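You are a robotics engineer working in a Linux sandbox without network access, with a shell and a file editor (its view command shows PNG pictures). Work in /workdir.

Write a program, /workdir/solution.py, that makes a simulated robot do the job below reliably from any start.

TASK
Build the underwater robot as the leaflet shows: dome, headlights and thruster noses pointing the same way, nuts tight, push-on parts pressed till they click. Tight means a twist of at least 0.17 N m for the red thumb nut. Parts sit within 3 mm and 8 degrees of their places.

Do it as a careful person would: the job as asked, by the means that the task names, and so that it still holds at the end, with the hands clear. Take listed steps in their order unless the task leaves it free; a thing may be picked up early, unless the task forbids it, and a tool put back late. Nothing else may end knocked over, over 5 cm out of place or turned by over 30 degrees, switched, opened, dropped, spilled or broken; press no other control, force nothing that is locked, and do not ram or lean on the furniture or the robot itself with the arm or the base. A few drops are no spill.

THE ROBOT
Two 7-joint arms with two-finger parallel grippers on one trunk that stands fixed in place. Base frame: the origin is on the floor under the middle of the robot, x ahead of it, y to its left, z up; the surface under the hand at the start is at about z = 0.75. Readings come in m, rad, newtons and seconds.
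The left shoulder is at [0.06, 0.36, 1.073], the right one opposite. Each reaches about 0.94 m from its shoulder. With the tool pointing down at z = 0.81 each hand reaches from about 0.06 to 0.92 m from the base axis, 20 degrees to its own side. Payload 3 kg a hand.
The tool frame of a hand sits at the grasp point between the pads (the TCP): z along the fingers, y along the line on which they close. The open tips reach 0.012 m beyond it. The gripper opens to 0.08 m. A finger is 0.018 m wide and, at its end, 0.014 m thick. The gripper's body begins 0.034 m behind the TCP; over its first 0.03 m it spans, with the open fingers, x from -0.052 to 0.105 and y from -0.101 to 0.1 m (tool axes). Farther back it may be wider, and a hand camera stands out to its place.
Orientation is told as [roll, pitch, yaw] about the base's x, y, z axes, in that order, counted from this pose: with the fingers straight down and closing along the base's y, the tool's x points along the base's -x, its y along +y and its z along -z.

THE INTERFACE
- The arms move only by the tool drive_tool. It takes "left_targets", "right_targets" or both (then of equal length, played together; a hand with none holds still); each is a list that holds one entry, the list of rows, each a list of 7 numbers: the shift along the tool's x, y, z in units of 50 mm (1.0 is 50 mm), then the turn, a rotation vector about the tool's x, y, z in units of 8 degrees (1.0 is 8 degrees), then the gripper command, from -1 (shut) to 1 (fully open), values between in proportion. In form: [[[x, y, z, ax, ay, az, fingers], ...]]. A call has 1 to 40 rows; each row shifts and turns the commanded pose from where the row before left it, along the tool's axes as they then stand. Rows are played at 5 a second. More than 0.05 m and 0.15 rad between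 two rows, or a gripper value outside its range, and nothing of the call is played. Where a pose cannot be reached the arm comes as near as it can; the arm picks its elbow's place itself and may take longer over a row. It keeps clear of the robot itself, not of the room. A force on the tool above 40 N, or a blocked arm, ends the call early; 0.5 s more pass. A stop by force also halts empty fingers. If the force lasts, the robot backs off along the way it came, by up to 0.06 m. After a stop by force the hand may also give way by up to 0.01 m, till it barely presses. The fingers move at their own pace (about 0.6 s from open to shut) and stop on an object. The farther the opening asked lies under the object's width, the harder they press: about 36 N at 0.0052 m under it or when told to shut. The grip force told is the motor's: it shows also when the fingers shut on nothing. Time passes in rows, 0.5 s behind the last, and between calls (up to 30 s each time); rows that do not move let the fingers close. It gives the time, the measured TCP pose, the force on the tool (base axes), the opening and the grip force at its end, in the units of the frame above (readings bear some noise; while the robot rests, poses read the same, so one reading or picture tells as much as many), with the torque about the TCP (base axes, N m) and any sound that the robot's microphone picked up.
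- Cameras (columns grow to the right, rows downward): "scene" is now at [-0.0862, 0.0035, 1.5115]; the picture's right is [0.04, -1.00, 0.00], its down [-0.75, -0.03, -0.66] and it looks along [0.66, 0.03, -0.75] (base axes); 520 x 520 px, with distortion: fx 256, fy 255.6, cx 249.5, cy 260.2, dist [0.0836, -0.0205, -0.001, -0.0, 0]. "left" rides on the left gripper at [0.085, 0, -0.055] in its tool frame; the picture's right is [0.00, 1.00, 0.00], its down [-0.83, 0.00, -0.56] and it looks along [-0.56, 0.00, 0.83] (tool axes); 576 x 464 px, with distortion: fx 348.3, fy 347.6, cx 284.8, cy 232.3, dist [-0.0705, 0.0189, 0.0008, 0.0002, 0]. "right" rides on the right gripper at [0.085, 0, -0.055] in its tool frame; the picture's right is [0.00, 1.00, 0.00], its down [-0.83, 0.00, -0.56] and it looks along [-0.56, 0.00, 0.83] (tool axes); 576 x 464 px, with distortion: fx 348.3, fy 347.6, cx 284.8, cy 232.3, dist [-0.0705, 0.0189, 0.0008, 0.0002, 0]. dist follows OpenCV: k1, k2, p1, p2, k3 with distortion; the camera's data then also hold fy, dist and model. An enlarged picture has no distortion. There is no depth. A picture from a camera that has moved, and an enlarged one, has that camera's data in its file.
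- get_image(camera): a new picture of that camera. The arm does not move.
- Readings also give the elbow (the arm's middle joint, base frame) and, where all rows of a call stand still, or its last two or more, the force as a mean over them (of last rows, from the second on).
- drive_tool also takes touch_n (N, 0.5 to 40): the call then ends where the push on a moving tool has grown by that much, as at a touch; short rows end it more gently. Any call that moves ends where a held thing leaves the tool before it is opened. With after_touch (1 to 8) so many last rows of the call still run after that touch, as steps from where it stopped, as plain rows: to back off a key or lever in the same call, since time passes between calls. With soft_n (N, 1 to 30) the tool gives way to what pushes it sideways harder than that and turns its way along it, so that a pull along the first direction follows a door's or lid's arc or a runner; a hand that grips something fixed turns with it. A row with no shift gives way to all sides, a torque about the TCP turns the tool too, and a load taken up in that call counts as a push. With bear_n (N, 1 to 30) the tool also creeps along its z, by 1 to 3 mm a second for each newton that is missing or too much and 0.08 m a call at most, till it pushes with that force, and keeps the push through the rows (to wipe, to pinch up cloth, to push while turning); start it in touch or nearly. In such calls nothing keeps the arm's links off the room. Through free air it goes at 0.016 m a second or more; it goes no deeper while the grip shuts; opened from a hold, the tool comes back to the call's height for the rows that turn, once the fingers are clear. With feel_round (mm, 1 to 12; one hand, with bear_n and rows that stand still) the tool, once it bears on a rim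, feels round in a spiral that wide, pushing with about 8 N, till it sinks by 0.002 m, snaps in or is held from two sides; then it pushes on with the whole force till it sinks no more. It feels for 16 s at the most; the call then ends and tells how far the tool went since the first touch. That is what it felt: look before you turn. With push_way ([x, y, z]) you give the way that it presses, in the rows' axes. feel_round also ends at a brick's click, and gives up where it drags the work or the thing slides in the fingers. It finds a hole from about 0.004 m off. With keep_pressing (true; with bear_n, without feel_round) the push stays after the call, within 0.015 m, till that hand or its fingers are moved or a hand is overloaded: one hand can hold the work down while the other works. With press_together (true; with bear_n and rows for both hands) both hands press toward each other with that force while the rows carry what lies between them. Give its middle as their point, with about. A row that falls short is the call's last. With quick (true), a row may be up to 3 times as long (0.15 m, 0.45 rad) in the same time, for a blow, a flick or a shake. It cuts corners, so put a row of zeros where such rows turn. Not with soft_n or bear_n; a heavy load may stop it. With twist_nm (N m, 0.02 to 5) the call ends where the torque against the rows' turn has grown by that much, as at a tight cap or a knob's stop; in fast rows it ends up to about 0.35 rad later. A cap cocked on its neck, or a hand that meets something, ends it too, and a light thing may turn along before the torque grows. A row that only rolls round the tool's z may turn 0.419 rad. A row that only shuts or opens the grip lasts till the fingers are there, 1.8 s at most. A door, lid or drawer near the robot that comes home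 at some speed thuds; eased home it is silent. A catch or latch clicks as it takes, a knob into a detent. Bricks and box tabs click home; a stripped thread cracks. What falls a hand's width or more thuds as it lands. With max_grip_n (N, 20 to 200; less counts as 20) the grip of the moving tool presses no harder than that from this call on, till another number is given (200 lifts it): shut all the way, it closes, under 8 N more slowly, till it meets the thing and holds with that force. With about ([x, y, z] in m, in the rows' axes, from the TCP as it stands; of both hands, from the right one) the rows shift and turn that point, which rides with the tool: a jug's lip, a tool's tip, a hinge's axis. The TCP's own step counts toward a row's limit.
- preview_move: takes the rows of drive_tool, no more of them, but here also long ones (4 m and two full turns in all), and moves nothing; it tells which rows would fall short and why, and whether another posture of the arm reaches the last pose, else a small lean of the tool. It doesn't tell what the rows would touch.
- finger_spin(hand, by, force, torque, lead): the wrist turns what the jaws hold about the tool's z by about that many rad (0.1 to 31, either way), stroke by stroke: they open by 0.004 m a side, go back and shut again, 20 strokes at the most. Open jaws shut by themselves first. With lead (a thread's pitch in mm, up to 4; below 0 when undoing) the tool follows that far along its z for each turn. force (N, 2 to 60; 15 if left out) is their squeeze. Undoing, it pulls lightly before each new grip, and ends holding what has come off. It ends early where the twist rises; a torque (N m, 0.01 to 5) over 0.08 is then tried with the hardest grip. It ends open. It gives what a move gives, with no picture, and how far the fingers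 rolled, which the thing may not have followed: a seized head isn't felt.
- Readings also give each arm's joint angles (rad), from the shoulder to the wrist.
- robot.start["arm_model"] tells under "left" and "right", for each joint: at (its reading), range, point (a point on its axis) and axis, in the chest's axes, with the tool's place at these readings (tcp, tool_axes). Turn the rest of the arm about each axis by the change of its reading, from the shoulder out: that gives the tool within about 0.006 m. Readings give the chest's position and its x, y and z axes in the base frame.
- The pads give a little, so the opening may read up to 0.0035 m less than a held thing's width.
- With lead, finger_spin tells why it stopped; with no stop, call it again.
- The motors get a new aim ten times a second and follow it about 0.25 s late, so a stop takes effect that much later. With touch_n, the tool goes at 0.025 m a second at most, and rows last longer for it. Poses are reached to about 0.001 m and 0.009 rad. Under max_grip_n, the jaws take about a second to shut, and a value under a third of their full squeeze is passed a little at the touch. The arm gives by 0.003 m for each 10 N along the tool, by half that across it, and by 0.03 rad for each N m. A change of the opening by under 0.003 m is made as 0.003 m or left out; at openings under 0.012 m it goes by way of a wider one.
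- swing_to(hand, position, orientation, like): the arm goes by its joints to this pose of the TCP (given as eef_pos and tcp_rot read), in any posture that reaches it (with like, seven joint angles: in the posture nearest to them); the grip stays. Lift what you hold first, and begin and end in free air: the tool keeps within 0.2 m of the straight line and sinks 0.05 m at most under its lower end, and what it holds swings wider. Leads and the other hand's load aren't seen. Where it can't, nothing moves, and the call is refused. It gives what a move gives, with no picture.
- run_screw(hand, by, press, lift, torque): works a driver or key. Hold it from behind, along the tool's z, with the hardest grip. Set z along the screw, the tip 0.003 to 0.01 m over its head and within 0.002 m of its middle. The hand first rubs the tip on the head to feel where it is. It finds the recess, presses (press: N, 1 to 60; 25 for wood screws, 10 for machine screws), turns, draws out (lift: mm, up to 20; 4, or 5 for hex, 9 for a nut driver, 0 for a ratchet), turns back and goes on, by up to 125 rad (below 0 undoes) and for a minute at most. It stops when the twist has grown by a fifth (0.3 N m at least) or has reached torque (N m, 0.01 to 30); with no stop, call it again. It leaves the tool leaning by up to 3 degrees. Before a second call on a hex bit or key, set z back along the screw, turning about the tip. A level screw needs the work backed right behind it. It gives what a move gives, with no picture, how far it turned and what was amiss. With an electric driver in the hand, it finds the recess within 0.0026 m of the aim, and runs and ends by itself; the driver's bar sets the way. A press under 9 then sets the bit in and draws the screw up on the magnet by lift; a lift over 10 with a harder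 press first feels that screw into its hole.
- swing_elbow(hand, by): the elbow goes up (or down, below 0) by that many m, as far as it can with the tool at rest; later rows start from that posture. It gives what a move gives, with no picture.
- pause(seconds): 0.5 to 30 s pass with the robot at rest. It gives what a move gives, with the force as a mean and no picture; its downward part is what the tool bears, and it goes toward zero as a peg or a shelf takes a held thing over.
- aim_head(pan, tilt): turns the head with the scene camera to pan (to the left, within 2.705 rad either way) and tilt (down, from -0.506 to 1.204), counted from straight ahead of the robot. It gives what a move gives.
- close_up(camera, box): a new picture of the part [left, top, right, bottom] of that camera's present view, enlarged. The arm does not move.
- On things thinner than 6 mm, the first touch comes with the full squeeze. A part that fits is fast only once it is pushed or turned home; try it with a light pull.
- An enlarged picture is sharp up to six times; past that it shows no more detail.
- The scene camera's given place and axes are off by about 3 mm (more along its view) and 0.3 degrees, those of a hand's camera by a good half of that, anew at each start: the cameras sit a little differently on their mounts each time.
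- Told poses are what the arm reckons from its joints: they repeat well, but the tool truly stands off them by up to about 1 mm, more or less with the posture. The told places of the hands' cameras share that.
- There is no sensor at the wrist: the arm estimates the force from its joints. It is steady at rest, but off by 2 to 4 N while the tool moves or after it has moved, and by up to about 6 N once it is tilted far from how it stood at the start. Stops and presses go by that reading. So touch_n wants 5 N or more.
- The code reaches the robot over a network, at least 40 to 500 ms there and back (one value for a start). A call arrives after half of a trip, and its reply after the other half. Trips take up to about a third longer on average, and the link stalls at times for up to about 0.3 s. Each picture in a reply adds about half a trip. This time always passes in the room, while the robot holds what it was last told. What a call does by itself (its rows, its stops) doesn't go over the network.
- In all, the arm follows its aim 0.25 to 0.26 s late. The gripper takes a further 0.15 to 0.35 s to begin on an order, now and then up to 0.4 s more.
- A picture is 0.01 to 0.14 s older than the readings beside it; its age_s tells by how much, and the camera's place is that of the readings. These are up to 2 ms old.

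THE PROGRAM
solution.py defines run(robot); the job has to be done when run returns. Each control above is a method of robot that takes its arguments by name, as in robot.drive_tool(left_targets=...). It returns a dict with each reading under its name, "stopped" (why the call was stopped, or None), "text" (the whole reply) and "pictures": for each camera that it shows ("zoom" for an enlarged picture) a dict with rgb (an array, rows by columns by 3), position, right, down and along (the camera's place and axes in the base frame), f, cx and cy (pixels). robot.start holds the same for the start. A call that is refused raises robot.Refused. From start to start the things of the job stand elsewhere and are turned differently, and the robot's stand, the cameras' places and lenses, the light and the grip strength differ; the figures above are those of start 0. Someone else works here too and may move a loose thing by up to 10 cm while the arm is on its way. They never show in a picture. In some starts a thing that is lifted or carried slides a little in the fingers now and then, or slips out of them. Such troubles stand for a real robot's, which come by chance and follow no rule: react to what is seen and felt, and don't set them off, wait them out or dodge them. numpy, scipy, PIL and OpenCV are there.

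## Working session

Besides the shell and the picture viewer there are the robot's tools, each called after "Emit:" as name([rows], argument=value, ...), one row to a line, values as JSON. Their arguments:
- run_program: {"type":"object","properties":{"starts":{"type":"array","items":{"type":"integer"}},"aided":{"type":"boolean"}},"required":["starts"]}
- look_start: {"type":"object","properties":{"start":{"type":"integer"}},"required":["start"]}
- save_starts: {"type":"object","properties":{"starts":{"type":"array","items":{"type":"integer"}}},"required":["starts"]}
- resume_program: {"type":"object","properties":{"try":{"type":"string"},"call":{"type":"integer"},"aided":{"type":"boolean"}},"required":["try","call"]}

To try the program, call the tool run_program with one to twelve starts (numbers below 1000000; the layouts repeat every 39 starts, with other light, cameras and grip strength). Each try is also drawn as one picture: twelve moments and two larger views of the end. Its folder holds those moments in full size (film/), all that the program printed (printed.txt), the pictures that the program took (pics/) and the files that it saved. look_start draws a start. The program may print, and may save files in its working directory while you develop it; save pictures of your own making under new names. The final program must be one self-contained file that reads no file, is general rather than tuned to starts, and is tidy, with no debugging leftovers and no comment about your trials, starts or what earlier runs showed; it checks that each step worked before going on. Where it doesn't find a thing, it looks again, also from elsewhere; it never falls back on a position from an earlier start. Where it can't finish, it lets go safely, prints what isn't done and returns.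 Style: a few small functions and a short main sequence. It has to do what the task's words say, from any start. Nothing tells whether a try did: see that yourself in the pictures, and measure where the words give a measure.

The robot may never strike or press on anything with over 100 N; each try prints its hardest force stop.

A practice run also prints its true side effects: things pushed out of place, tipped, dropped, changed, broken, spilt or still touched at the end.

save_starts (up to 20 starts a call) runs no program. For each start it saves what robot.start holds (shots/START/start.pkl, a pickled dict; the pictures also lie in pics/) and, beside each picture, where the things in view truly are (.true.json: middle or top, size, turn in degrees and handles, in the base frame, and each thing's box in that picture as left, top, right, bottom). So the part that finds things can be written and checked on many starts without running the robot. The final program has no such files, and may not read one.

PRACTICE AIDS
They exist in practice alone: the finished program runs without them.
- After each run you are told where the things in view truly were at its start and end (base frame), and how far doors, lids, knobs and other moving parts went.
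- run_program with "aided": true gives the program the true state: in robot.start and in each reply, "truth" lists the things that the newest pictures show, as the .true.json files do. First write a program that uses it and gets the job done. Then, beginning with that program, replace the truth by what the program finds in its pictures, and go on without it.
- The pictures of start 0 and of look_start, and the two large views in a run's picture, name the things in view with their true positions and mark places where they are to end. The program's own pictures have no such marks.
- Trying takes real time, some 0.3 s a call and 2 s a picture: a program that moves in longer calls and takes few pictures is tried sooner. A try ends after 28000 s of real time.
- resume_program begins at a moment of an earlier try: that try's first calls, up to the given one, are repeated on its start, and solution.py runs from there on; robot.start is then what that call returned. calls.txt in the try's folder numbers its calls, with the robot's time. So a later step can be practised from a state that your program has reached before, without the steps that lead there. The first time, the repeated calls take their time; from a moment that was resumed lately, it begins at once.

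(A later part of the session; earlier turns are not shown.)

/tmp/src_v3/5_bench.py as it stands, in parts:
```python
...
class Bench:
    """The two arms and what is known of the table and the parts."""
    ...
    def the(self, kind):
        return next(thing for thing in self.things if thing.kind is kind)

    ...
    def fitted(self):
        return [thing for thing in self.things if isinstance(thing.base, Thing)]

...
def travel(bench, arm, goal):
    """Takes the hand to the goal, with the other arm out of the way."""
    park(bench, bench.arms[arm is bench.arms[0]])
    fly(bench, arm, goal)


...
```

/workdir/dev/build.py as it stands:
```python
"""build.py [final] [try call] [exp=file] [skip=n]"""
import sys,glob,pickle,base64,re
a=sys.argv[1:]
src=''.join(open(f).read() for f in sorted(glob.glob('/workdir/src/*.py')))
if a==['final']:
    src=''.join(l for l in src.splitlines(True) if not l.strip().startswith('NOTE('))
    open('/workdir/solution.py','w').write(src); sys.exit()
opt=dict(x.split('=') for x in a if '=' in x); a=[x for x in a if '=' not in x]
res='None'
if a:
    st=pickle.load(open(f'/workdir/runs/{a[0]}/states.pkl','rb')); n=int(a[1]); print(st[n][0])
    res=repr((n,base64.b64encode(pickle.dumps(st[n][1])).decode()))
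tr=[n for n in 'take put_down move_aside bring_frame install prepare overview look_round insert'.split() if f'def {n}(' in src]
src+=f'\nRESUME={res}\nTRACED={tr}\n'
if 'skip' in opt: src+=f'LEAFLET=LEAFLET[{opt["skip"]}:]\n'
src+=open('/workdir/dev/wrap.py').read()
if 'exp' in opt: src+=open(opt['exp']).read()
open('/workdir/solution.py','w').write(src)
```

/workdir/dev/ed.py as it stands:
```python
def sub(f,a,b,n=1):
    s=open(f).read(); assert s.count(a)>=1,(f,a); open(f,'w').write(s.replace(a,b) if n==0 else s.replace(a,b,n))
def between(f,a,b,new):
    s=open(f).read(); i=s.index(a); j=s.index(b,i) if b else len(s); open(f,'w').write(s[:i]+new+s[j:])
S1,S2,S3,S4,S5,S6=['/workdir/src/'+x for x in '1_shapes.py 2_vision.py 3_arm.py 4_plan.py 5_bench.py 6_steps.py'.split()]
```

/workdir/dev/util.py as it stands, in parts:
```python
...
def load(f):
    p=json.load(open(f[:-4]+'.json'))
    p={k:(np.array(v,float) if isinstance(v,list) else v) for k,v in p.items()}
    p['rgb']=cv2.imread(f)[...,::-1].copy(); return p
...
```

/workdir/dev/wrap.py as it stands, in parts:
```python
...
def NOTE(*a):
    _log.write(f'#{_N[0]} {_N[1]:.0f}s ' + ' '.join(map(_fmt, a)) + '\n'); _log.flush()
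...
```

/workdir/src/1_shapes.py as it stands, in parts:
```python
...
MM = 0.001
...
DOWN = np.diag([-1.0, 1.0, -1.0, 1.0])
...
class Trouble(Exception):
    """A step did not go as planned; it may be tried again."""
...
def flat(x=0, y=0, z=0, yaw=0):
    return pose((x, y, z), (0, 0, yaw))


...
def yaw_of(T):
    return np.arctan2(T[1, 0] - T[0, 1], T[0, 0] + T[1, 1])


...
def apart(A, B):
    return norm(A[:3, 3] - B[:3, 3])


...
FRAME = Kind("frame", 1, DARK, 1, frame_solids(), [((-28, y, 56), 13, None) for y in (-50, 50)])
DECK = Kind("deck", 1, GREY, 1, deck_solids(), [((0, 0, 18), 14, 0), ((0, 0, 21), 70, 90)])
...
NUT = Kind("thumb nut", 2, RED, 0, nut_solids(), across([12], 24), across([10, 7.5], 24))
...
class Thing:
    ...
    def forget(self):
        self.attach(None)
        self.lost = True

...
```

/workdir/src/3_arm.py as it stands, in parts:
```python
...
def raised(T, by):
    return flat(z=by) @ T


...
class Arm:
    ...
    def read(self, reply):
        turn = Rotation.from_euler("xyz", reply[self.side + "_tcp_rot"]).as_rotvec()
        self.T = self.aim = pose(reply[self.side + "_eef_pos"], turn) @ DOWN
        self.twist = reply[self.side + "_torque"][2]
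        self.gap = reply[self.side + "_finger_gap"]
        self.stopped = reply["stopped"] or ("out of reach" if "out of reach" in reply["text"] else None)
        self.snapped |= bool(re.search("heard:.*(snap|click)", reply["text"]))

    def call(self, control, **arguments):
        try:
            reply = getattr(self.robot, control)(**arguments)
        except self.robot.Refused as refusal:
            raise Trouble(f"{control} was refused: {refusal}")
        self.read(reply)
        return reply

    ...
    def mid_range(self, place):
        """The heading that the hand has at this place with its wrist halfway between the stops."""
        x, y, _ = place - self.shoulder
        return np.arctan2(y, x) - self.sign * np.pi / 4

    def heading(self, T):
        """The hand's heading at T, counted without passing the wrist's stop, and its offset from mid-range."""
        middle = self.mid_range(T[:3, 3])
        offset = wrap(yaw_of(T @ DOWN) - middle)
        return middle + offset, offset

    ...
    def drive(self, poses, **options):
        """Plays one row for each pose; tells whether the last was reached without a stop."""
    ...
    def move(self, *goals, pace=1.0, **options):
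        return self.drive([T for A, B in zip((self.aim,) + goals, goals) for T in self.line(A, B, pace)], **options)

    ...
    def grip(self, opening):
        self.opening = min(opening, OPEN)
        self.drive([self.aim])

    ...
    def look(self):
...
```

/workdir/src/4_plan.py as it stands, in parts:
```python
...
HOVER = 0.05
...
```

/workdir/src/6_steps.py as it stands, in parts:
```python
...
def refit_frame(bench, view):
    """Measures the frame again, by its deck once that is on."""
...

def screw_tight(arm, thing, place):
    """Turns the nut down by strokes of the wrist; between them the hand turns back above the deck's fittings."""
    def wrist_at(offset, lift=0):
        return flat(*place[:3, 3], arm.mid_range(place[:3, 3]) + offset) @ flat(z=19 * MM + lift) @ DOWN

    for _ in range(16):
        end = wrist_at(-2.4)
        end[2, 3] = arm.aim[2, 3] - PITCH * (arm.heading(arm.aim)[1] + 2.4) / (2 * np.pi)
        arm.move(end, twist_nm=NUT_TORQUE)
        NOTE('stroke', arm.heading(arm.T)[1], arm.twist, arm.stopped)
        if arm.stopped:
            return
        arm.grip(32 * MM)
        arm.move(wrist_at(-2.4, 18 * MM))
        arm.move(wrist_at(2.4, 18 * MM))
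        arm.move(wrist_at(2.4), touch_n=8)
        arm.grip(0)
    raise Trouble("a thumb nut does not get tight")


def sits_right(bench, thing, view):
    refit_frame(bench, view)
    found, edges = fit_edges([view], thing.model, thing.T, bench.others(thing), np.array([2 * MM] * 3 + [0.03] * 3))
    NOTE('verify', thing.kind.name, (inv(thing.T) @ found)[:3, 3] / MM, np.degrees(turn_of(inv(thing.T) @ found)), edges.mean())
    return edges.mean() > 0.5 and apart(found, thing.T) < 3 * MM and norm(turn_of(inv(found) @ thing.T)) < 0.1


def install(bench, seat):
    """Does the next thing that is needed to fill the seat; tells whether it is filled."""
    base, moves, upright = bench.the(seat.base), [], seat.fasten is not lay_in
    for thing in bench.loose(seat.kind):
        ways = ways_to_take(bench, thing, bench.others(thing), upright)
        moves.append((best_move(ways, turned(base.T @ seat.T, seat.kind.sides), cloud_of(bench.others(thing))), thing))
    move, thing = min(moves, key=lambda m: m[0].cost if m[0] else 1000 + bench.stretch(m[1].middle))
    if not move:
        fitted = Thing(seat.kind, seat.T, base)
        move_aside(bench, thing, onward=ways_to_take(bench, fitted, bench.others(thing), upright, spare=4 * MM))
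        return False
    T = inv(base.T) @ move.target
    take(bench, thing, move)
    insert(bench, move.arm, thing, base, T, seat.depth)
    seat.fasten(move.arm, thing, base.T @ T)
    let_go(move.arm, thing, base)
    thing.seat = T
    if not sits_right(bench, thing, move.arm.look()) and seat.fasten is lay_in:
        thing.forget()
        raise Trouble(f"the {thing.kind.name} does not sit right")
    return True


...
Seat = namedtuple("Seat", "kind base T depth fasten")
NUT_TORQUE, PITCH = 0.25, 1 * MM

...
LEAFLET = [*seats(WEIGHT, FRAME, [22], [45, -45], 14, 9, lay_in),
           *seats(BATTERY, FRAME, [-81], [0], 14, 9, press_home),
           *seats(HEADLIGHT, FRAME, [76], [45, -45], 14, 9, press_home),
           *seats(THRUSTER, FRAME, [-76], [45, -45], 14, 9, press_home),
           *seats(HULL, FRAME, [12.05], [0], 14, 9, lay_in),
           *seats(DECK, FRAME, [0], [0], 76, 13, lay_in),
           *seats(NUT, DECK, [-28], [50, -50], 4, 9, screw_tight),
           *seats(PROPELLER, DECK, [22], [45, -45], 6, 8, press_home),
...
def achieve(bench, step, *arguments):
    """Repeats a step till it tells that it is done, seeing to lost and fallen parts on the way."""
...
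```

```bash
cd /workdir; cat > /tmp/p.py <<'EOF'
exec(open('/workdir/dev/ed.py').read())
between(S6,'def screw_tight(','def sits_right(','''def spin(arm, *_):
    """Turns a nut by one stroke of the wrist, which ends with the fingers open; tells whether it got tight."""
    room = np.clip(arm.heading(arm.T)[1] + WOUND, 0.5, 4.5)
    arm.call("finger_spin", hand=arm.side, by=float(room), torque=NUT_TORQUE, lead=PITCH / MM)
    arm.opening = 36 * MM
    return "twist" in (arm.stopped or "")


def tighten(bench, nut):
    """Spins a started nut down its stud.  Between strokes the hand winds back above the deck's handle."""
    def wound_up(height):
        return flat(*nut.T[:2, 3], nut.T[2, 3] + 20 * MM + height, arm.mid_range(nut.middle) + WOUND) @ DOWN

    arm = min(bench.arms, key=lambda arm: apart(arm.T, nut.T))
    arm.opening = 36 * MM
    travel(bench, arm, wound_up(40 * MM))
    refit_frame(bench, arm.look())
    for stroke in range(15):
        if not (arm.move(wound_up(18 * MM)) and arm.move(wound_up(0), touch_n=8)):
            break
        tight = spin(arm)
        hindered, empty = arm.stopped, arm.gap < 5 * MM
        arm.move(raised(arm.aim, HOVER if hindered else 18 * MM))
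        if tight and sits_right(bench, nut, arm.look()):
            return True
        if empty and stroke == 0:
            nut.forget()
        if hindered:
            break
    raise Trouble("a thumb nut does not get tight")


''')
sub(S6,'''    base, moves, upright = bench.the(seat.base), [], seat.fasten is not lay_in
''','''    base, moves, upright = bench.the(seat.base), [], seat.fasten is not lay_in
    for nut in bench.fitted():
        if seat.kind is nut.kind is NUT and apart(nut.seat, seat.T) < MM:
            return tighten(bench, nut)
''')
sub(S6,'''    thing.seat = T
    if not sits_right''','''    thing.seat = T
    if seat.kind is NUT:
        return False
    if not sits_right''')
sub(S6,'NUT_TORQUE, PITCH = 0.25, 1 * MM','NUT_TORQUE, PITCH, WOUND = 0.25, 1 * MM, 2.4')
sub(S6,'4, 9, screw_tight)','4, 9, spin)')
sub(S3,'''        self.twist = reply[self.side + "_torque"][2]
''','')
EOF
python3 /tmp/p.py; sed -i "s/'take put_down/'tighten take put_down/" dev/build.py
cat > /tmp/e1.py <<'EOF'

def EXPERIMENT(robot):
    bench = Bench(robot)
    for seat in [s for s in LEAFLET if s.kind is NUT]:
        achieve(bench, install, seat)
        NOTE('frame yaw', np.degrees(yaw_of(bench.the(FRAME).T)))
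    arm = min(bench.arms, key=lambda arm: apart(arm.T, bench.the(DECK).T)); nut = min(bench.fitted(), key=lambda t: (t.kind is not NUT, apart(t.T, arm.T)))
    for by, tq in [(1, .17), (1, .3), (1, .4), (-1, .17), (-1, .25)]:
        arm.opening = 36 * MM
        T = flat(*nut.T[:2, 3], nut.T[2, 3] + 20 * MM, arm.mid_range(nut.middle)) @ DOWN
        arm.move(raised(T, .03), T)
        arm.call('finger_spin', hand=arm.side, by=by, torque=tq, lead=np.sign(by) * 1.0)
        arm.grip(36 * MM); arm.move(raised(arm.aim, .04)); refit_frame(bench, arm.look()); NOTE('frame yaw', np.degrees(yaw_of(bench.the(FRAME).T)))
EOF
python3 dev/build.py 022_start40 323 exp=/tmp/e1.py
```

```text
install
```

Emit:
resume_program(try="022_start40", call=323)

```text
start 40: the program ran to its end; ended at 1238 s after 153 calls; force stops 0; side effects: none; picture: runs/024_start40/film.png
truly, at the start (base frame, m): vehicle frame middle [0.783, 0.077, 0.794], turned -89.0 degrees; pressure hull middle [0.911, -0.199, 0.779], turned -66.0 degrees; vehicle deck middle [0.816, 0.356, 0.767], turned -94.0 degrees; ballast weight middle [0.776, -0.068, 0.764], turned -103.0 degrees; ballast weight middle [0.795, -0.14, 0.764], turned -96.0 degrees; battery pack middle [0.796, -0.293, 0.768], turned -107.0 degrees; thruster middle [0.666, 0.005, 0.774], turned -127.0 degrees; headlight middle [0.714, -0.222, 0.769], turned -125.0 degrees; red thumb nut middle [0.658, -0.082, 0.757], turned -75.0 degrees; propeller middle [0.704, -0.15, 0.759], turned -81.0 degrees; propeller guard middle [0.616, 0.165, 0.764], turned -110.0 degrees; float middle [0.684, 0.243, 0.766], turned -88.0 degrees; float middle [0.598, 0.293, 0.766], turned -105.0 degrees; thruster middle [0.6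, -0.138, 0.774], turned -85.0 degrees; headlight middle [0.599, -0.228, 0.769], turned -90.0 degrees; red thumb nut middle [0.718, -0.073, 0.757], turned -116.0 degrees
truly, at the end (base frame, m): vehicle frame middle [0.623, 0.059, 0.794], turned -89.0 degrees; pressure hull middle [0.624, 0.033, 0.792], turned -90.0 degrees; vehicle deck middle [0.623, 0.06, 0.843], turned -90.0 degrees; ballast weight middle [0.579, 0.036, 0.778], turned -156.0 degrees; red thumb nut middle [0.573, 0.087, 0.839], turned 47.0 degrees; propeller middle [0.704, -0.15, 0.759], turned -81.0 degrees; propeller guard middle [0.687, 0.405, 0.764], turned -110.0 degrees; float middle [0.684, 0.243, 0.766], turned -88.0 degrees; float middle [0.598, 0.293, 0.766], turned -105.0 degrees; thruster middle [0.578, 0.131, 0.789], turned -90.0 degrees; headlight middle [0.579, -0.019, 0.783], turned -90.0 degrees; red thumb nut middle [0.673, 0.088, 0.838], turned -131.0 degrees; propeller guard middle [0.641, 0.479, 0.764], turned -85.0 degrees; float middle [0.693, 0.312, 0.766], turned -99.0 degrees; float middle [0.597, 0.407, 0.766], turned -85.0 degrees; beacon middle [0.806, -0.181, 0.774], turned -67.0 degrees
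```

```bash
cd /workdir; grep -E 'finger_spin|yaw|TROUBLE|verify|> |STOP' runs/024_start40/log.txt | sed -e "s/{'hand': '[a-z]*', //" -e 's/ F \[.*\] Tz [-0-9.]* q \[[^]]*\]//' | cut -c1-230
```

```text
#323 0s > install thumb nut[-28.00 50.00]
#323 0s > take thumb nut@[612.14 -182.41 750.00]0.00 right cost 0.7 tilt 0 w 24 to [668.20 88.63 829.28] lean 0
#331 680s > insert thumb nut@[611.77 -182.03 750.00]0.00 deck@[618.48 60.13 825.28]-89.43
#340 695s    . drive_tool {'right_targets': 10, 'touch_n': 8} [672.10 88.60 855.20] [0.23 0.17 60.91] gap 23.40 STOP row 9 (right hand): the force on the tool changed by as much as was asked 
#341 702s    . finger_spin 'by': 2.044953266243135, 'torque': 0.25, 'lead': 1.0} [671.10 86.10 855.10] [-0.40 -0.11 -56.61] gap 37.40  fingers rolled: 2.042 | strokes: 2
#344 706s > install thumb nut[-28.00 50.00]
#344 706s > tighten thumb nut@[672.48 89.06 831.82]0.70
#350 729s    . finger_spin 'by': 4.5, 'torque': 0.25, 'lead': 1.0} [671.30 87.50 850.60] [0.11 0.29 -39.19] gap 37.80  fingers rolled: 4.503 | strokes: 2
#354 749s    . finger_spin 'by': 4.5, 'torque': 0.25, 'lead': 1.0} [671.60 87.40 849.70] [-0.29 0.00 -39.13] gap 36.30  fingers rolled: 4.503 | strokes: 2
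#358 768s    . finger_spin 'by': 4.5, 'torque': 0.25, 'lead': 1.0} [671.40 87.60 849.00] [0.00 -0.17 -39.19] gap 37.80  fingers rolled: 4.503 | strokes: 2
#362 788s    . finger_spin 'by': 4.5, 'torque': 0.25, 'lead': 1.0} [671.20 87.70 852.00] [0.11 -0.11 -38.90] gap 37.20  fingers rolled: 4.503 | strokes: 2
#366 808s    . finger_spin 'by': 4.5, 'torque': 0.25, 'lead': 1.0} [671.10 87.80 850.70] [0.11 -0.17 -38.90] gap 37.60  fingers rolled: 4.503 | strokes: 2
#370 828s    . finger_spin 'by': 4.5, 'torque': 0.25, 'lead': 1.0} [671.10 88.00 850.50] [0.00 0.11 -39.02] gap 37.40  fingers rolled: 4.503 | strokes: 2
#374 847s    . finger_spin 'by': 4.5, 'torque': 0.25, 'lead': 1.0} [671.40 87.70 849.80] [0.17 0.11 -39.02] gap 37.40  fingers rolled: 4.503 | strokes: 2
#378 866s    . finger_spin 'by': 4.5, 'torque': 0.25, 'lead': 1.0} [671.60 87.50 849.30] [-0.17 -0.11 -39.19] gap 37.20  fingers rolled: 4.503 | strokes: 2
#382 899s    . finger_spin 'by': 4.5, 'torque': 0.25, 'lead': 1.0} [672.10 88.10 852.30] [0.11 -0.23 21.77] gap 37.40  fingers rolled: 4.503 | strokes: 4
#386 934s    . finger_spin 'by': 4.5, 'torque': 0.25, 'lead': 1.0} [671.80 87.70 851.10] [0.00 -0.40 121.98] gap 37.20 STOP t the wrist rose to the torque asked for fingers rolled: 2.583 | strokes: 4
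#389 936s verify thumb nut [0.24 -0.95 0.19] [0.29 -0.35 0.02] 0.97
#389 936s frame yaw -89.18
#389 936s > install thumb nut[-28.00 -50.00]
#389 936s > take thumb nut@[656.10 -105.86 750.00]-0.00 right cost 2.2 tilt 0 w 24 to [572.23 88.06 831.60] lean 0
#395 947s > insert thumb nut@[654.83 -105.43 750.00]-0.00 deck@[622.62 60.78 827.60]-89.18
#401 958s    . drive_tool {'right_targets': 10, 'touch_n': 8} [571.50 86.80 855.80] [0.17 0.00 121.24] gap 23.00 STOP row 9 (right hand): the force on the tool changed by as much as was asked 
#402 966s    . finger_spin 'by': 3.012409000133154, 'torque': 0.25, 'lead': 1.0} [571.70 86.50 855.30] [-0.23 0.00 -51.68] gap 36.30  fingers rolled: 3.019 | strokes: 2
#405 970s > install thumb nut[-28.00 -50.00]
#405 970s > tighten thumb nut@[571.98 87.89 831.68]30.81
#411 992s    . finger_spin 'by': 4.5, 'torque': 0.25, 'lead': 1.0} [571.20 86.60 850.90] [-0.06 0.00 -34.21] gap 37.40  fingers rolled: 4.503 | strokes: 2
#415 1012s    . finger_spin 'by': 4.5, 'torque': 0.25, 'lead': 1.0} [571.60 86.40 850.10] [-0.11 0.00 -34.49] gap 37.80  fingers rolled: 4.503 | strokes: 2
#419 1032s    . finger_spin 'by': 4.5, 'torque': 0.25, 'lead': 1.0} [571.50 86.70 849.80] [-0.11 0.17 -33.69] gap 37.60  fingers rolled: 4.503 | strokes: 2
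#423 1052s    . finger_spin 'by': 4.5, 'torque': 0.25, 'lead': 1.0} [571.70 86.60 849.00] [0.11 -0.23 -34.43] gap 37.20  fingers rolled: 4.503 | strokes: 2
#427 1071s    . finger_spin 'by': 4.5, 'torque': 0.25, 'lead': 1.0} [571.70 86.50 851.70] [0.00 0.11 -34.09] gap 37.60  fingers rolled: 4.503 | strokes: 2
#431 1090s    . finger_spin 'by': 4.5, 'torque': 0.25, 'lead': 1.0} [571.50 86.60 850.30] [0.23 0.06 -34.21] gap 36.30  fingers rolled: 4.503 | strokes: 2
#435 1110s    . finger_spin 'by': 4.5, 'torque': 0.25, 'lead': 1.0} [571.80 86.40 849.50] [-0.40 0.00 -34.38] gap 37.60  fingers rolled: 4.503 | strokes: 2
#439 1130s    . finger_spin 'by': 4.5, 'torque': 0.25, 'lead': 1.0} [571.80 86.00 852.80] [0.00 0.00 -33.98] gap 36.50  fingers rolled: 4.503 | strokes: 2
#443 1154s    . finger_spin 'by': 4.5, 'torque': 0.25, 'lead': 1.0} [571.80 86.40 852.40] [-0.11 0.00 -172.00] gap 35.90 STOP t the wrist rose to the torque asked for fingers rolled: 0.646 | strokes: 2
#446 1156s verify thumb nut [0.63 -0.91 1.25] [0.18 0.16 0.10] 0.97
#446 1156s frame yaw -89.16
#448 1174s    . finger_spin 'by': 1, 'torque': 0.17, 'lead': np.float64(1.0)} [571.90 87.60 851.40] [0.00 -0.23 69.96] gap 37.20 STOP t the wrist rose to the torque asked for fingers rolled: 0.297 | strokes: 2
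#452 1177s frame yaw -89.28
#454 1186s    . finger_spin 'by': 1, 'torque': 0.3, 'lead': np.float64(1.0)} [572.60 87.10 851.30] [0.00 -0.11 28.99] gap 37.60  fingers rolled: 0.995 | strokes: 1
#458 1189s frame yaw -89.28
#460 1200s    . finger_spin 'by': 1, 'torque': 0.4, 'lead': np.float64(1.0)} [573.30 87.40 851.30] [0.00 -0.11 28.88] gap 37.60  fingers rolled: 0.995 | strokes: 1
#464 1203s frame yaw -89.48
#466 1222s    . finger_spin 'by': -1, 'torque': 0.17, 'lead': np.float64(-1.0)} [571.50 87.70 851.90] [0.00 0.00 154.87] gap 37.00  fingers rolled: -0.995 | strokes: 2
#470 1224s frame yaw -89.46
#472 1235s    . finger_spin 'by': -1, 'torque': 0.25, 'lead': np.float64(-1.0)} [572.80 87.20 853.10] [0.11 0.00 143.70] gap 37.20  fingers rolled: -0.995 | strokes: 1
#476 1238s frame yaw -89.55
```

```bash
cd /workdir; python3 - <<'EOF'
import json,glob
f=sorted(glob.glob('shots/*/pics/*scene*.true.json'))[0]
d=json.load(open(f)); 
print(type(d), [t for t in (d if isinstance(d,list) else d['things']) if 'nut' in str(t)][:1])
EOF
cat > /tmp/e1.py <<'EOF'

def EXPERIMENT(robot):
    bench = Bench(robot)
    arm = bench.arms[0]; nut = min(bench.fitted(), key=lambda t: (t.kind is not NUT, apart(t.T, arm.T)))
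    def truth(tag):
        r = robot.get_image(camera='right'); _N[0] += 1
        for t in r['truth']:
            if 'nut' in str(t.get('name')) and t['middle'][2] > .8 or 'deck' in str(t.get('name')): NOTE('TRUTH', tag, {k: v for k, v in t.items() if k not in ('box', 'size')})
    def at(h, off): return flat(*nut.T[:2, 3], nut.T[2, 3] + 20 * MM + h, arm.mid_range(nut.middle) + off) @ DOWN
    arm.opening = 36 * MM
    for k in range(12):
        arm.move(at(.018, 2.4)); arm.move(at(0, 2.4), touch_n=8)
        r = arm.call('finger_spin', hand='right', by=4.5 if k < 1 else 1.0, torque=.25, lead=1.0)
        if k == 0 or arm.stopped: NOTE(r['text'][-600:].replace('\n', ' | '))
        arm.move(raised(arm.aim, .018)); truth(k)
EOF
grep -n 'look right' runs/024_start40/log.txt | sed -n '4,12p'; grep -n '#37[0-9] ' runs/024_start40/log.txt | cut -c1-120
```

```text
<class 'dict'> [{'name': 'red thumb nut', 'centre': [0.577, -0.015, 0.757], 'size': [0.024, 0.024, 0.015], 'yaw': -107.0, 'tilt': 0, 'foot_top_z': [0.75, 0.765], 'box': [257, 255, 264, 261]}]
39:#347 716s    look right
83:#389 936s    look right
93:#392 942s    look right
101:#398 953s    look right
118:#408 980s    look right
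158:#446 1156s    look right
169:#452 1177s    look right
178:#458 1189s    look right
187:#464 1203s    look right
64:#370 828s    . finger_spin {'hand': 'right', 'by': 4.5, 'torque': 0.25, 'lead': 1.0} [671.10 88.00 850.50] [0.00 0.11
65:#371 828s    . drive_tool {'right_targets': 1} [670.70 87.50 867.30] [-0.11 0.11 -39.02] gap 37.40 F [-2.90 0.30 0.60
66:#372 836s    . drive_tool {'right_targets': 34} [670.70 88.00 868.20] [-0.17 -0.11 -141.12] gap 37.40 F [-1.70 0.70 0
67:#373 837s    . drive_tool {'right_targets': 1, 'touch_n': 8} [670.70 87.50 850.50] [-0.17 -0.23 -141.29] gap 37.40 F 
68:#374 847s    . finger_spin {'hand': 'right', 'by': 4.5, 'torque': 0.25, 'lead': 1.0} [671.40 87.70 849.80] [0.17 0.11
69:#375 848s    . drive_tool {'right_targets': 1} [671.20 87.40 867.40] [0.11 0.11 -39.02] gap 37.40 F [-1.30 1.10 0.50]
70:#376 855s    . drive_tool {'right_targets': 34} [671.40 87.50 867.60] [0.29 -0.34 -141.00] gap 37.40 F [-1.90 1.70 2.
71:#377 856s    . drive_tool {'right_targets': 1, 'touch_n': 8} [671.80 87.60 849.80] [0.29 -0.34 -141.29] gap 37.40 F [
72:#378 866s    . finger_spin {'hand': 'right', 'by': 4.5, 'torque': 0.25, 'lead': 1.0} [671.60 87.50 849.30] [-0.17 -0.
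73:#379 867s    . drive_tool {'right_targets': 1} [670.90 88.30 866.50] [-0.29 -0.11 -39.19] gap 37.20 F [-1.20 0.50 0.9
```

```bash
cd /workdir; cat > /tmp/e1.py <<'EOF'

def EXPERIMENT(robot):
    bench = Bench(robot)
    arm = bench.arms[0]; nut = min(bench.fitted(), key=lambda t: (t.kind is not NUT, apart(t.T, arm.T)))
    def truth(tag):
        r = robot.get_image(camera='right'); _N[0] += 1
        tr = r['truth']; tr = tr['things'] if isinstance(tr, dict) and 'things' in tr else tr
        NOTE('TRUTH', tag, [(t['name'][-4:], t['centre'][2], t['yaw']) for t in tr if 'nut' in t['name'] and t['centre'][2] > .8 or 'deck' in t['name']])
    def at(h, off): return flat(*nut.T[:2, 3], nut.T[2, 3] + 20 * MM + h, arm.mid_range(nut.middle) + off) @ DOWN
    arm.opening = 36 * MM
    truth('start')
    for k, (by, kw) in enumerate([(4.5, {})] * 7 + [(1.5, {})] * 7 + [(1.5, dict(force=25))] * 2 + [(1.5, dict(force=40, torque=.35))] * 2):
        arm.move(at(.018, 2.4)); arm.move(at(0, 2.4), touch_n=8)
        r = arm.call('finger_spin', hand='right', by=by, lead=1.0, **{'torque': .25, **kw})
        if arm.stopped: NOTE('TEXT', r['stopped'])
        arm.move(raised(arm.aim, .018)); truth(k)
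EOF
python3 dev/build.py 024_start40 347 exp=/tmp/e1.py
```

```text
look right
```

Emit:
resume_program(try="024_start40", call=347, aided=true)

```text
start 40: the program ran to its end; ended at 1037 s after 91 calls; force stops 0; side effects: none; picture: runs/025_start40/film.png
truly, at the start (base frame, m): vehicle frame middle [0.783, 0.077, 0.794], turned -89.0 degrees; pressure hull middle [0.911, -0.199, 0.779], turned -66.0 degrees; vehicle deck middle [0.816, 0.356, 0.767], turned -94.0 degrees; ballast weight middle [0.776, -0.068, 0.764], turned -103.0 degrees; ballast weight middle [0.795, -0.14, 0.764], turned -96.0 degrees; battery pack middle [0.796, -0.293, 0.768], turned -107.0 degrees; thruster middle [0.666, 0.005, 0.774], turned -127.0 degrees; headlight middle [0.714, -0.222, 0.769], turned -125.0 degrees; red thumb nut middle [0.658, -0.082, 0.757], turned -75.0 degrees; propeller middle [0.704, -0.15, 0.759], turned -81.0 degrees; propeller guard middle [0.616, 0.165, 0.764], turned -110.0 degrees; float middle [0.684, 0.243, 0.766], turned -88.0 degrees; float middle [0.598, 0.293, 0.766], turned -105.0 degrees; thruster middle [0.6, -0.138, 0.774], turned -85.0 degrees; headlight middle [0.599, -0.228, 0.769], turned -90.0 degrees; red thumb nut middle [0.718, -0.073, 0.757], turned -116.0 degrees
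truly, at the end (base frame, m): vehicle frame middle [0.622, 0.06, 0.794], turned -89.0 degrees; pressure hull middle [0.623, 0.034, 0.792], turned -89.0 degrees; vehicle deck middle [0.622, 0.06, 0.843], turned -89.0 degrees; ballast weight middle [0.668, 0.038, 0.778], turned -27.0 degrees; ballast weight middle [0.578, 0.036, 0.778], turned -155.0 degrees; thruster middle [0.666, 0.133, 0.789], turned -89.0 degrees; headlight middle [0.668, -0.017, 0.783], turned -89.0 degrees; red thumb nut middle [0.654, -0.107, 0.757], turned -75.0 degrees; propeller middle [0.704, -0.15, 0.759], turned -81.0 degrees; propeller guard middle [0.687, 0.405, 0.764], turned -110.0 degrees; float middle [0.684, 0.243, 0.766], turned -88.0 degrees; float middle [0.598, 0.293, 0.766], turned -105.0 degrees; thruster middle [0.576, 0.132, 0.789], turned -90.0 degrees; headlight middle [0.579, -0.018, 0.783], turned -89.0 degrees; red thumb nut middle [0.672, 0.089, 0.838], turned -143.0 degrees; propeller guard middle [0.641, 0.479, 0.764], turned -85.0 degrees
```

```bash
cd /workdir; grep -E 'finger_spin|TRUTH|TEXT|TROUBLE|Error|STOP' runs/025_start40/log.txt | sed -e "s/{'hand': '[a-z]*', //" -e 's/ F \[.*\] Tz [-0-9.]* q \[[^]]*\]//' | cut -c1-230
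```

```text
#348 0s TRUTH start [('deck', 0.843, -89.0), (' nut', 0.844, 132.0)]
#351 729s    . finger_spin 'by': 4.5, 'lead': 1.0, 'torque': 0.25} [670.20 88.50 852.70] [0.00 0.23 -39.08] gap 37.60  fingers rolled: 4.503 | strokes: 2
#353 730s TRUTH 0 [('deck', 0.843, -89.0), (' nut', 0.843, -125.0)]
#356 749s    . finger_spin 'by': 4.5, 'lead': 1.0, 'torque': 0.25} [669.60 89.40 852.40] [-0.11 0.00 -39.19] gap 36.30  fingers rolled: 4.503 | strokes: 2
#358 750s TRUTH 1 [('deck', 0.843, -89.0), (' nut', 0.843, -23.0)]
#361 768s    . finger_spin 'by': 4.5, 'lead': 1.0, 'torque': 0.25} [669.10 88.60 851.90] [0.00 -0.11 -38.90] gap 37.80  fingers rolled: 4.503 | strokes: 2
#363 770s TRUTH 2 [('deck', 0.843, -89.0), (' nut', 0.842, 80.0)]
#366 789s    . finger_spin 'by': 4.5, 'lead': 1.0, 'torque': 0.25} [670.00 88.90 851.60] [-0.11 0.17 -38.90] gap 37.20  fingers rolled: 4.503 | strokes: 2
#368 789s TRUTH 3 [('deck', 0.843, -89.0), (' nut', 0.841, -175.0)]
#371 808s    . finger_spin 'by': 4.5, 'lead': 1.0, 'torque': 0.25} [669.90 87.90 851.20] [0.00 -0.40 -39.19] gap 37.60  fingers rolled: 4.503 | strokes: 2
#373 809s TRUTH 4 [('deck', 0.843, -89.0), (' nut', 0.841, -73.0)]
#376 828s    . finger_spin 'by': 4.5, 'lead': 1.0, 'torque': 0.25} [670.70 90.40 851.70] [0.11 0.23 -38.85] gap 37.20  fingers rolled: 4.503 | strokes: 2
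#378 829s TRUTH 5 [('deck', 0.843, -89.0), (' nut', 0.84, 34.0)]
#381 848s    . finger_spin 'by': 4.5, 'lead': 1.0, 'torque': 0.25} [670.30 88.70 850.80] [-0.11 -0.06 -38.90] gap 37.60  fingers rolled: 4.503 | strokes: 2
#383 849s TRUTH 6 [('deck', 0.843, -89.0), (' nut', 0.839, 136.0)]
#386 866s    . finger_spin 'by': 1.5, 'lead': 1.0, 'torque': 0.25} [672.80 86.90 851.30] [0.11 0.17 132.58] gap 37.40  fingers rolled: 1.501 | strokes: 2
#388 866s TRUTH 7 [('deck', 0.843, -89.0), (' nut', 0.839, 51.0)]
#391 878s    . finger_spin 'by': 1.5, 'lead': 1.0, 'torque': 0.25} [673.00 86.20 851.20] [0.17 -0.17 132.98] gap 36.30  fingers rolled: 1.501 | strokes: 2
#393 879s TRUTH 8 [('deck', 0.843, -89.0), (' nut', 0.839, -34.0)]
#396 892s    . finger_spin 'by': 1.5, 'lead': 1.0, 'torque': 0.25} [673.50 87.30 852.10] [0.17 0.11 133.21] gap 36.30  fingers rolled: 1.501 | strokes: 2
#398 893s TRUTH 9 [('deck', 0.843, -89.0), (' nut', 0.838, -120.0)]
#401 907s    . finger_spin 'by': 1.5, 'lead': 1.0, 'torque': 0.25} [671.80 87.70 852.50] [-0.11 0.00 132.53] gap 36.50  fingers rolled: 1.501 | strokes: 2
#403 908s TRUTH 10 [('deck', 0.843, -89.0), (' nut', 0.838, -132.0)]
#406 930s    . finger_spin 'by': 1.5, 'lead': 1.0, 'torque': 0.25} [672.00 87.40 850.90] [0.00 -0.29 125.31] gap 37.20  fingers rolled: 1.501 | strokes: 3
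#408 931s TRUTH 11 [('deck', 0.843, -89.0), (' nut', 0.838, -133.0)]
#411 953s    . finger_spin 'by': 1.5, 'lead': 1.0, 'torque': 0.25} [671.40 88.40 852.40] [-0.11 0.06 134.01] gap 36.50  fingers rolled: 1.501 | strokes: 3
#413 953s TRUTH 12 [('deck', 0.843, -89.0), (' nut', 0.838, -134.0)]
#416 967s    . finger_spin 'by': 1.5, 'lead': 1.0, 'torque': 0.25} [672.30 87.50 850.60] [-0.06 0.00 132.81] gap 36.70  fingers rolled: 1.501 | strokes: 2
#418 968s TRUTH 13 [('deck', 0.843, -89.0), (' nut', 0.838, -135.0)]
#421 985s    . finger_spin 'by': 1.5, 'lead': 1.0, 'torque': 0.25, 'force': 25} [672.70 88.40 852.40] [0.00 0.29 -154.07] gap 36.90 STOP t the wrist rose to the torque asked for fingers rolled: 0.209 | strokes: 2
#421 985s TEXT the twist at the wrist rose to the torque asked for
#423 986s TRUTH 14 [('deck', 0.843, -89.0), (' nut', 0.838, -136.0)]
#426 1002s    . finger_spin 'by': 1.5, 'lead': 1.0, 'torque': 0.25, 'force': 25} [672.80 88.80 851.60] [-0.11 0.00 -154.81] gap 37.00 STOP t the wrist rose to the torque asked for fingers rolled: 0.035 | strokes: 2
#426 1002s TEXT the twist at the wrist rose to the torque asked for
#428 1003s TRUTH 15 [('deck', 0.843, -89.0), (' nut', 0.838, -138.0)]
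#431 1019s    . finger_spin 'by': 1.5, 'lead': 1.0, 'torque': 0.35, 'force': 40} [672.80 89.00 851.30] [0.00 -0.11 -158.19] gap 37.00 STOP t the wrist rose to the torque asked for fingers rolled: 0.035 | strokes: 2
#431 1019s TEXT the twist at the wrist rose to the torque asked for
#433 1020s TRUTH 16 [('deck', 0.843, -89.0), (' nut', 0.838, -143.0)]
#436 1036s    . finger_spin 'by': 1.5, 'lead': 1.0, 'torque': 0.35, 'force': 40} [672.70 89.10 852.40] [0.00 -0.06 -162.20] gap 36.90 STOP t the wrist rose to the torque asked for fingers rolled: 0.297 | strokes: 2
#436 1036s TEXT the twist at the wrist rose to the torque asked for
#438 1037s TRUTH 17 [('deck', 0.843, -89.0), (' nut', 0.838, -143.0)]
```

```bash
cd /workdir; cat > /tmp/e1.py <<'EOF'

def EXPERIMENT(robot):
    bench = Bench(robot)
    arm = bench.arms[0]; nut = min(bench.fitted(), key=lambda t: (t.kind is not NUT, apart(t.T, arm.T)))
    def truth(tag):
        r = robot.get_image(camera='right'); _N[0] += 1
        tr = r['truth']; tr = tr['things'] if isinstance(tr, dict) and 'things' in tr else tr
        NOTE('TRUTH', tag, [(t['name'][-4:], t['centre'], t['yaw']) for t in tr if 'nut' in t['name'] and t['centre'][2] > .8 or 'deck' in t['name']])
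    def at(h, off): return flat(*nut.T[:2, 3], nut.T[2, 3] + 20 * MM + h, arm.mid_range(nut.middle) + off) @ DOWN
    arm.opening = 36 * MM
    truth('start')
    arm.move(at(.018, 1.0)); arm.move(at(0, 1.0), touch_n=8); arm.grip(0)
    for k in range(14):
        arm.drive([arm.aim @ flat(yaw=0.025)] * 1); r = arm.call('pause', seconds=1.0); NOTE('P', k, np.degrees(yaw_of(arm.T @ DOWN)), r['right_torque'][2] * 100, r['right_gripper_force']); truth(k)
    arm.move(arm.aim @ flat(yaw=0.6), pace=.3); truth('long')
    arm.grip(36 * MM); arm.move(raised(arm.aim, .018)); truth('end')
EOF
python3 dev/build.py 024_start40 347 exp=/tmp/e1.py; tail -2 runs/025_start40/calls.txt
```

```text
look right
437 1036.9 s drive_tool
438 1037.1 s get_image
```

Emit:
resume_program(try="025_start40", call=398, aided=true)

```text
start 40: the program ran to its end; ended at 941 s after 51 calls; force stops 0; side effects: none; picture: runs/026_start40/film.png
truly, at the start (base frame, m): vehicle frame middle [0.783, 0.077, 0.794], turned -89.0 degrees; pressure hull middle [0.911, -0.199, 0.779], turned -66.0 degrees; vehicle deck middle [0.816, 0.356, 0.767], turned -94.0 degrees; ballast weight middle [0.776, -0.068, 0.764], turned -103.0 degrees; ballast weight middle [0.795, -0.14, 0.764], turned -96.0 degrees; battery pack middle [0.796, -0.293, 0.768], turned -107.0 degrees; thruster middle [0.666, 0.005, 0.774], turned -127.0 degrees; headlight middle [0.714, -0.222, 0.769], turned -125.0 degrees; red thumb nut middle [0.658, -0.082, 0.757], turned -75.0 degrees; propeller middle [0.704, -0.15, 0.759], turned -81.0 degrees; propeller guard middle [0.616, 0.165, 0.764], turned -110.0 degrees; float middle [0.684, 0.243, 0.766], turned -88.0 degrees; float middle [0.598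, 0.293, 0.766], turned -105.0 degrees; thruster middle [0.6, -0.138, 0.774], turned -85.0 degrees; headlight middle [0.599, -0.228, 0.769], turned -90.0 degrees; red thumb nut middle [0.718, -0.073, 0.757], turned -116.0 degrees
truly, at the end (base frame, m): vehicle frame middle [0.623, 0.06, 0.794], turned -89.0 degrees; vehicle deck middle [0.623, 0.06, 0.843], turned -89.0 degrees; ballast weight middle [0.669, 0.038, 0.778], turned -27.0 degrees; ballast weight middle [0.578, 0.036, 0.778], turned -155.0 degrees; battery pack middle [0.622, 0.141, 0.782], turned -89.0 degrees; thruster middle [0.667, 0.133, 0.789], turned -89.0 degrees; red thumb nut middle [0.654, -0.107, 0.757], turned -75.0 degrees; propeller guard middle [0.687, 0.405, 0.764], turned -110.0 degrees; float middle [0.684, 0.243, 0.766], turned -88.0 degrees; float middle [0.598, 0.293, 0.766], turned -105.0 degrees; thruster middle [0.577, 0.132, 0.789], turned -90.0 degrees; headlight middle [0.579, -0.018, 0.783], turned -89.0 degrees; red thumb nut middle [0.672, 0.089, 0.838], turned -144.0 degrees; propeller guard middle [0.641, 0.479, 0.764], turned -85.0 degrees; float middle [0.693, 0.312, 0.766], turned -99.0 degrees; float middle [0.597, 0.407, 0.766], turned -85.0 degrees
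```

```bash
cd /workdir; grep -E ' P |TRUTH|TEXT|TROUBLE|Error|STOP|heard' runs/026_start40/log.txt | sed -e "s/{'hand': '[a-z]*', //" -e 's/ F \[.*\] Tz [-0-9.]* q \[[^]]*\]//' | cut -c1-230
```

```text
#348 0s TRUTH start [('deck', [0.622, 0.06, 0.843], -89.0), (' nut', [0.672, 0.088, 0.838], -120.0)]
#353 899s P 0 136.88 3.00 32.00
#354 899s TRUTH 0 [('deck', [0.623, 0.06, 0.843], -89.0), (' nut', [0.672, 0.089, 0.838], -120.0)]
#356 902s P 1 135.39 0.00 32.00
#357 902s TRUTH 1 [('deck', [0.623, 0.06, 0.843], -89.0), (' nut', [0.672, 0.089, 0.838], -121.0)]
#359 905s P 2 133.90 0.00 31.40
#360 905s TRUTH 2 [('deck', [0.623, 0.06, 0.843], -89.0), (' nut', [0.672, 0.089, 0.838], -122.0)]
#362 908s P 3 132.81 1.00 32.40
#363 908s TRUTH 3 [('deck', [0.623, 0.06, 0.843], -89.0), (' nut', [0.672, 0.089, 0.838], -123.0)]
#365 910s P 4 131.32 16.00 31.20
#366 910s TRUTH 4 [('deck', [0.623, 0.06, 0.843], -89.0), (' nut', [0.672, 0.089, 0.838], -124.0)]
#368 913s P 5 129.77 25.00 31.80
#369 913s TRUTH 5 [('deck', [0.623, 0.06, 0.843], -89.0), (' nut', [0.672, 0.089, 0.838], -126.0)]
#371 916s P 6 128.40 19.00 31.80
#372 916s TRUTH 6 [('deck', [0.623, 0.06, 0.843], -89.0), (' nut', [0.672, 0.089, 0.838], -127.0)]
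#374 918s P 7 127.02 12.00 32.50
#375 918s TRUTH 7 [('deck', [0.623, 0.06, 0.843], -89.0), (' nut', [0.672, 0.089, 0.838], -128.0)]
#377 921s P 8 125.59 27.00 32.10
#378 921s TRUTH 8 [('deck', [0.623, 0.06, 0.843], -89.0), (' nut', [0.672, 0.089, 0.838], -129.0)]
#380 924s P 9 124.10 21.00 32.50
#381 924s TRUTH 9 [('deck', [0.623, 0.06, 0.843], -89.0), (' nut', [0.672, 0.089, 0.838], -131.0)]
#383 927s P 10 122.56 27.00 32.10
#384 927s TRUTH 10 [('deck', [0.623, 0.06, 0.843], -89.0), (' nut', [0.672, 0.089, 0.838], -132.0)]
#386 929s P 11 121.18 10.00 32.20
#387 929s TRUTH 11 [('deck', [0.623, 0.06, 0.843], -89.0), (' nut', [0.672, 0.089, 0.838], -133.0)]
#389 932s P 12 119.92 2.00 32.20
#390 932s TRUTH 12 [('deck', [0.623, 0.06, 0.843], -89.0), (' nut', [0.672, 0.089, 0.838], -134.0)]
#392 935s P 13 118.43 9.00 31.80
#393 935s TRUTH 13 [('deck', [0.623, 0.06, 0.843], -89.0), (' nut', [0.672, 0.089, 0.838], -135.0)]
#395 939s TRUTH long [('deck', [0.623, 0.06, 0.843], -89.0), (' nut', [0.672, 0.089, 0.838], -144.0)]
#398 941s TRUTH end [('deck', [0.623, 0.06, 0.843], -89.0), (' nut', [0.672, 0.089, 0.838], -144.0)]
```

```bash
cd /workdir; cat > /tmp/p.py <<'EOF'
exec(open('/workdir/dev/ed.py').read())
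between(S6,'def spin(','def sits_right(','''def spin(arm, *_):
    """Turns a nut by one stroke of the wrist, which ends with the fingers open; tells whether the twist rose."""
    room = np.clip(arm.heading(arm.T)[1] + WOUND, 0.5, 4.5)
    arm.call("finger_spin", hand=arm.side, by=float(room), force=28, torque=NUT_TORQUE, lead=PITCH / MM)
    arm.opening = 36 * MM
    return "twist" in (arm.stopped or "")


def tighten(bench, nut):
    """Spins a started nut down till it has twice taken the full twist; the hand winds back above the deck's handle."""
    def wound_up(height):
        return flat(*nut.T[:2, 3], nut.T[2, 3] + 20 * MM + height, arm.mid_range(nut.middle) + WOUND) @ DOWN

    arm, was_tight = min(bench.arms, key=lambda arm: apart(arm.T, nut.T)), False
    arm.opening = 36 * MM
    travel(bench, arm, wound_up(40 * MM))
    refit_frame(bench, arm.look())
    for stroke in range(16):
        if not (arm.move(wound_up(18 * MM)) and arm.move(wound_up(0), touch_n=8)):
            break
        tight = spin(arm)
        hindered, empty = arm.stopped and not tight, arm.gap < 5 * MM
        arm.move(raised(arm.aim, HOVER if hindered else 18 * MM))
        if empty and stroke == 0:
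            nut.forget()
        if hindered:
            break
        if tight and was_tight and sits_right(bench, nut, arm.look()):
            return True
        was_tight |= tight
    raise Trouble("a thumb nut does not get tight")


''')
sub(S6,'NUT_TORQUE, PITCH, WOUND = 0.25,','NUT_TORQUE, PITCH, WOUND = 0.28,')
EOF
python3 /tmp/p.py; python3 dev/build.py; cat dev/dry.py | head -30; (time python3 dev/dry.py 0 1 2 3 5 6) 2>&1 | tail -12 | cut -c1-200
```

```text
"""dry run of the planner on true layouts: no robot, parts jump to their targets"""
exec(open('/workdir/dev/st.py').read())
import sys
LOG=[]
def take(bench,thing,move): LOG.append((thing.kind.name,move.arm.side[0],round(np.degrees(lean_of(thing.T@move.grasp.T@DOWN))),round(float(move.cost),1)))
def put_down(bench,thing,move,anew):
    if len(LOG)>3 and all(x[:2]==('aside',thing.kind.name) for x in LOG[-4:-1]): raise KeyError('loop')
    thing.T=move.target; LOG[-1]=('aside',)+LOG[-1]
def bring_frame(bench,site):
    f=bench.the(FRAME); o=bench.others(f); m=best_move(ways_to_take(bench,f,o,upright=True),[site],cloud_of(o))
    if not m: raise Trouble('frame')
    f.T=site; LOG.append(('FRAME',site[:2,3].round(2).tolist()))
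def insert(*a): pass
def let_go(arm,thing,base=None): thing.attach(base)
def sits_right(*a): return True
def survey(b): pass
FakeArm.look=lambda s:None
_lay=lay_in
def nothing(*a): pass
def lay_in(*a): pass
LEAFLET=[s._replace(fasten=lay_in if s.fasten is _lay else nothing) for s in LEAFLET]
def NOTE(*a):
    if a[0]=='TROUBLE': LOG.append(str(a[1])); raise KeyError
def dry(b,verbose=False):
    LOG.clear(); t0=time.time()
    try:
        achieve(b,prepare)
        for s in LEAFLET: achieve(b,install,s)
        ok=True
    except (Trouble,KeyError) as e: ok=False
  File "<string>", line 1413, in install
  File "<string>", line 1383, in tighten
  File "<string>", line 1041, in travel
  File "<string>", line 1055, in fly
  File "<string>", line 788, in move
  File "<string>", line 781, in drive
  File "<string>", line 741, in call
AttributeError: 'FakeArm' object has no attribute 'robot'

real	0m59.409s
user	0m59.936s
sys	0m0.680s
```

```bash
cd /workdir; sed -i 's/^def survey(b): pass/def survey(b): pass\ndef tighten(*a): return True/' dev/dry.py; cat dev/topple.py; (time python3 dev/dry.py 0 1 2 3 5 6) 2>&1 | tail -12 | cut -c1-200
```

```text
"""can the planner stand up each kind from its resting attitudes?"""
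exec(open('/workdir/dev/st.py').read())
def com(kind):
    H=[ConvexHull(r.reshape(-1,3)) for c,r,e in kind.model.solids]
    return np.average([h.points.mean(0) for h in H],0,[h.volume for h in H])
def settle(kind,T):
    P=np.vstack([r.reshape(-1,3) for c,r,e in kind.model.solids]); c=com(kind); P=P-c; R=T[:3,:3]; at=apply(T,c)
    for st in (.02,.005):
        steps=[pose(turn=(*d,0))[:3,:3] for d in circle(st,48)]
        for _ in range(400):
            h=[-(P@(S@R)[2]).min() for S in steps]
            if min(h)>-(P@R[2]).min()-1e-7: break
            R=steps[int(np.argmin(h))]@R
    T=np.eye(4); T[:3,:3]=R; T[:3,3]=np.r_[at[:2],TABLE-(P@R[2]).min()]-R@c; return T
rng=np.random.default_rng(0)
for kind in [KINDS[int(a)] for a in sys.argv[1:]]:
    for trial in range(10):
        b=bench_of('021_start8',36); b.things=[t for t in b.things if t.kind in(FRAME,DECK)]; b.kept_free=[]
        b.the(FRAME).T=flat(.62,.05,TABLE,-1.57)
        T=settle(kind,pose((rng.uniform(.6,.75),rng.uniform(-.35,-.18),.8),Rotation.random(random_state=rng).as_rotvec())); t=Thing(kind,T); b.things.append(t); out=[]; t0=time.time()
        for k in range(4):
            out.append(f'{np.degrees(lean_of(t.T)):.0f}')
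            if not t.fallen: break
            w=ways_to_take(b,t,b.others(t)); m=move_to_free_place(b,t,w)
            if not m: out.append(f'NO MOVE({len(w)}) {t.T[2,:3].round(2)}'); break
            out.append(f'>{np.degrees(lean_of(m.target)):.0f}'); t.T=settle(kind,m.target)
        print(kind.name[:9] if trial==0 else '|',' '.join(out),end=' ',flush=True)
    print()
0 OK 63s aside thumb nut r 0 0.0; aside thumb nut r 0 0.0; aside propeller guard l 0 0.0; aside propeller guard l 0 0.1; aside ballast weight r 7 1.2; FRAME [0.62, 0.06]; aside thruster l 21 2.4; asid
1 OK 48s aside propeller guard l 0 0.0; aside propeller guard l 0 0.1; aside thumb nut r 0 0.3; aside thruster r 0 0.5; aside thumb nut l 7 1.1; FRAME [0.64, 0.04]; aside pressure hull r 28 3.8; press
2 OK 45s aside propeller guard l 7 1.2; aside propeller guard l 0 0.1; aside thumb nut r 0 0.0; aside ballast weight r 0 0.7; FRAME [0.64, 0.04]; aside pressure hull r 33 4.1; pressure hull r 21 6.2
3 OK 47s aside propeller guard l 0 0.0; aside thumb nut r 0 2.2; aside propeller guard l 0 0.0; aside thruster r 0 0.6; FRAME [0.64, 0.04]; aside pressure hull r 28 4.0; pressure hull r 7 4.4; deck l 
5 OK 42s aside thruster r 0 0.3; aside propeller guard l 0 0.1; aside propeller guard l 0 0.0; aside thumb nut r 0 0.3; aside thruster r 0 0.1; FRAME [0.65, 0.02]; aside headlight r 0 0.5; aside press
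6 OK 48s aside propeller r 0 0.1; aside propeller guard l 0 0.0; aside propeller guard l 0 0.0; aside ballast weight r 14 2.7; aside thruster r 0 0.5; FRAME [0.62, 0.06]; aside pressure hull r 26 2.3;

real	4m55.324s
user	4m57.669s
sys	0m2.088s
```

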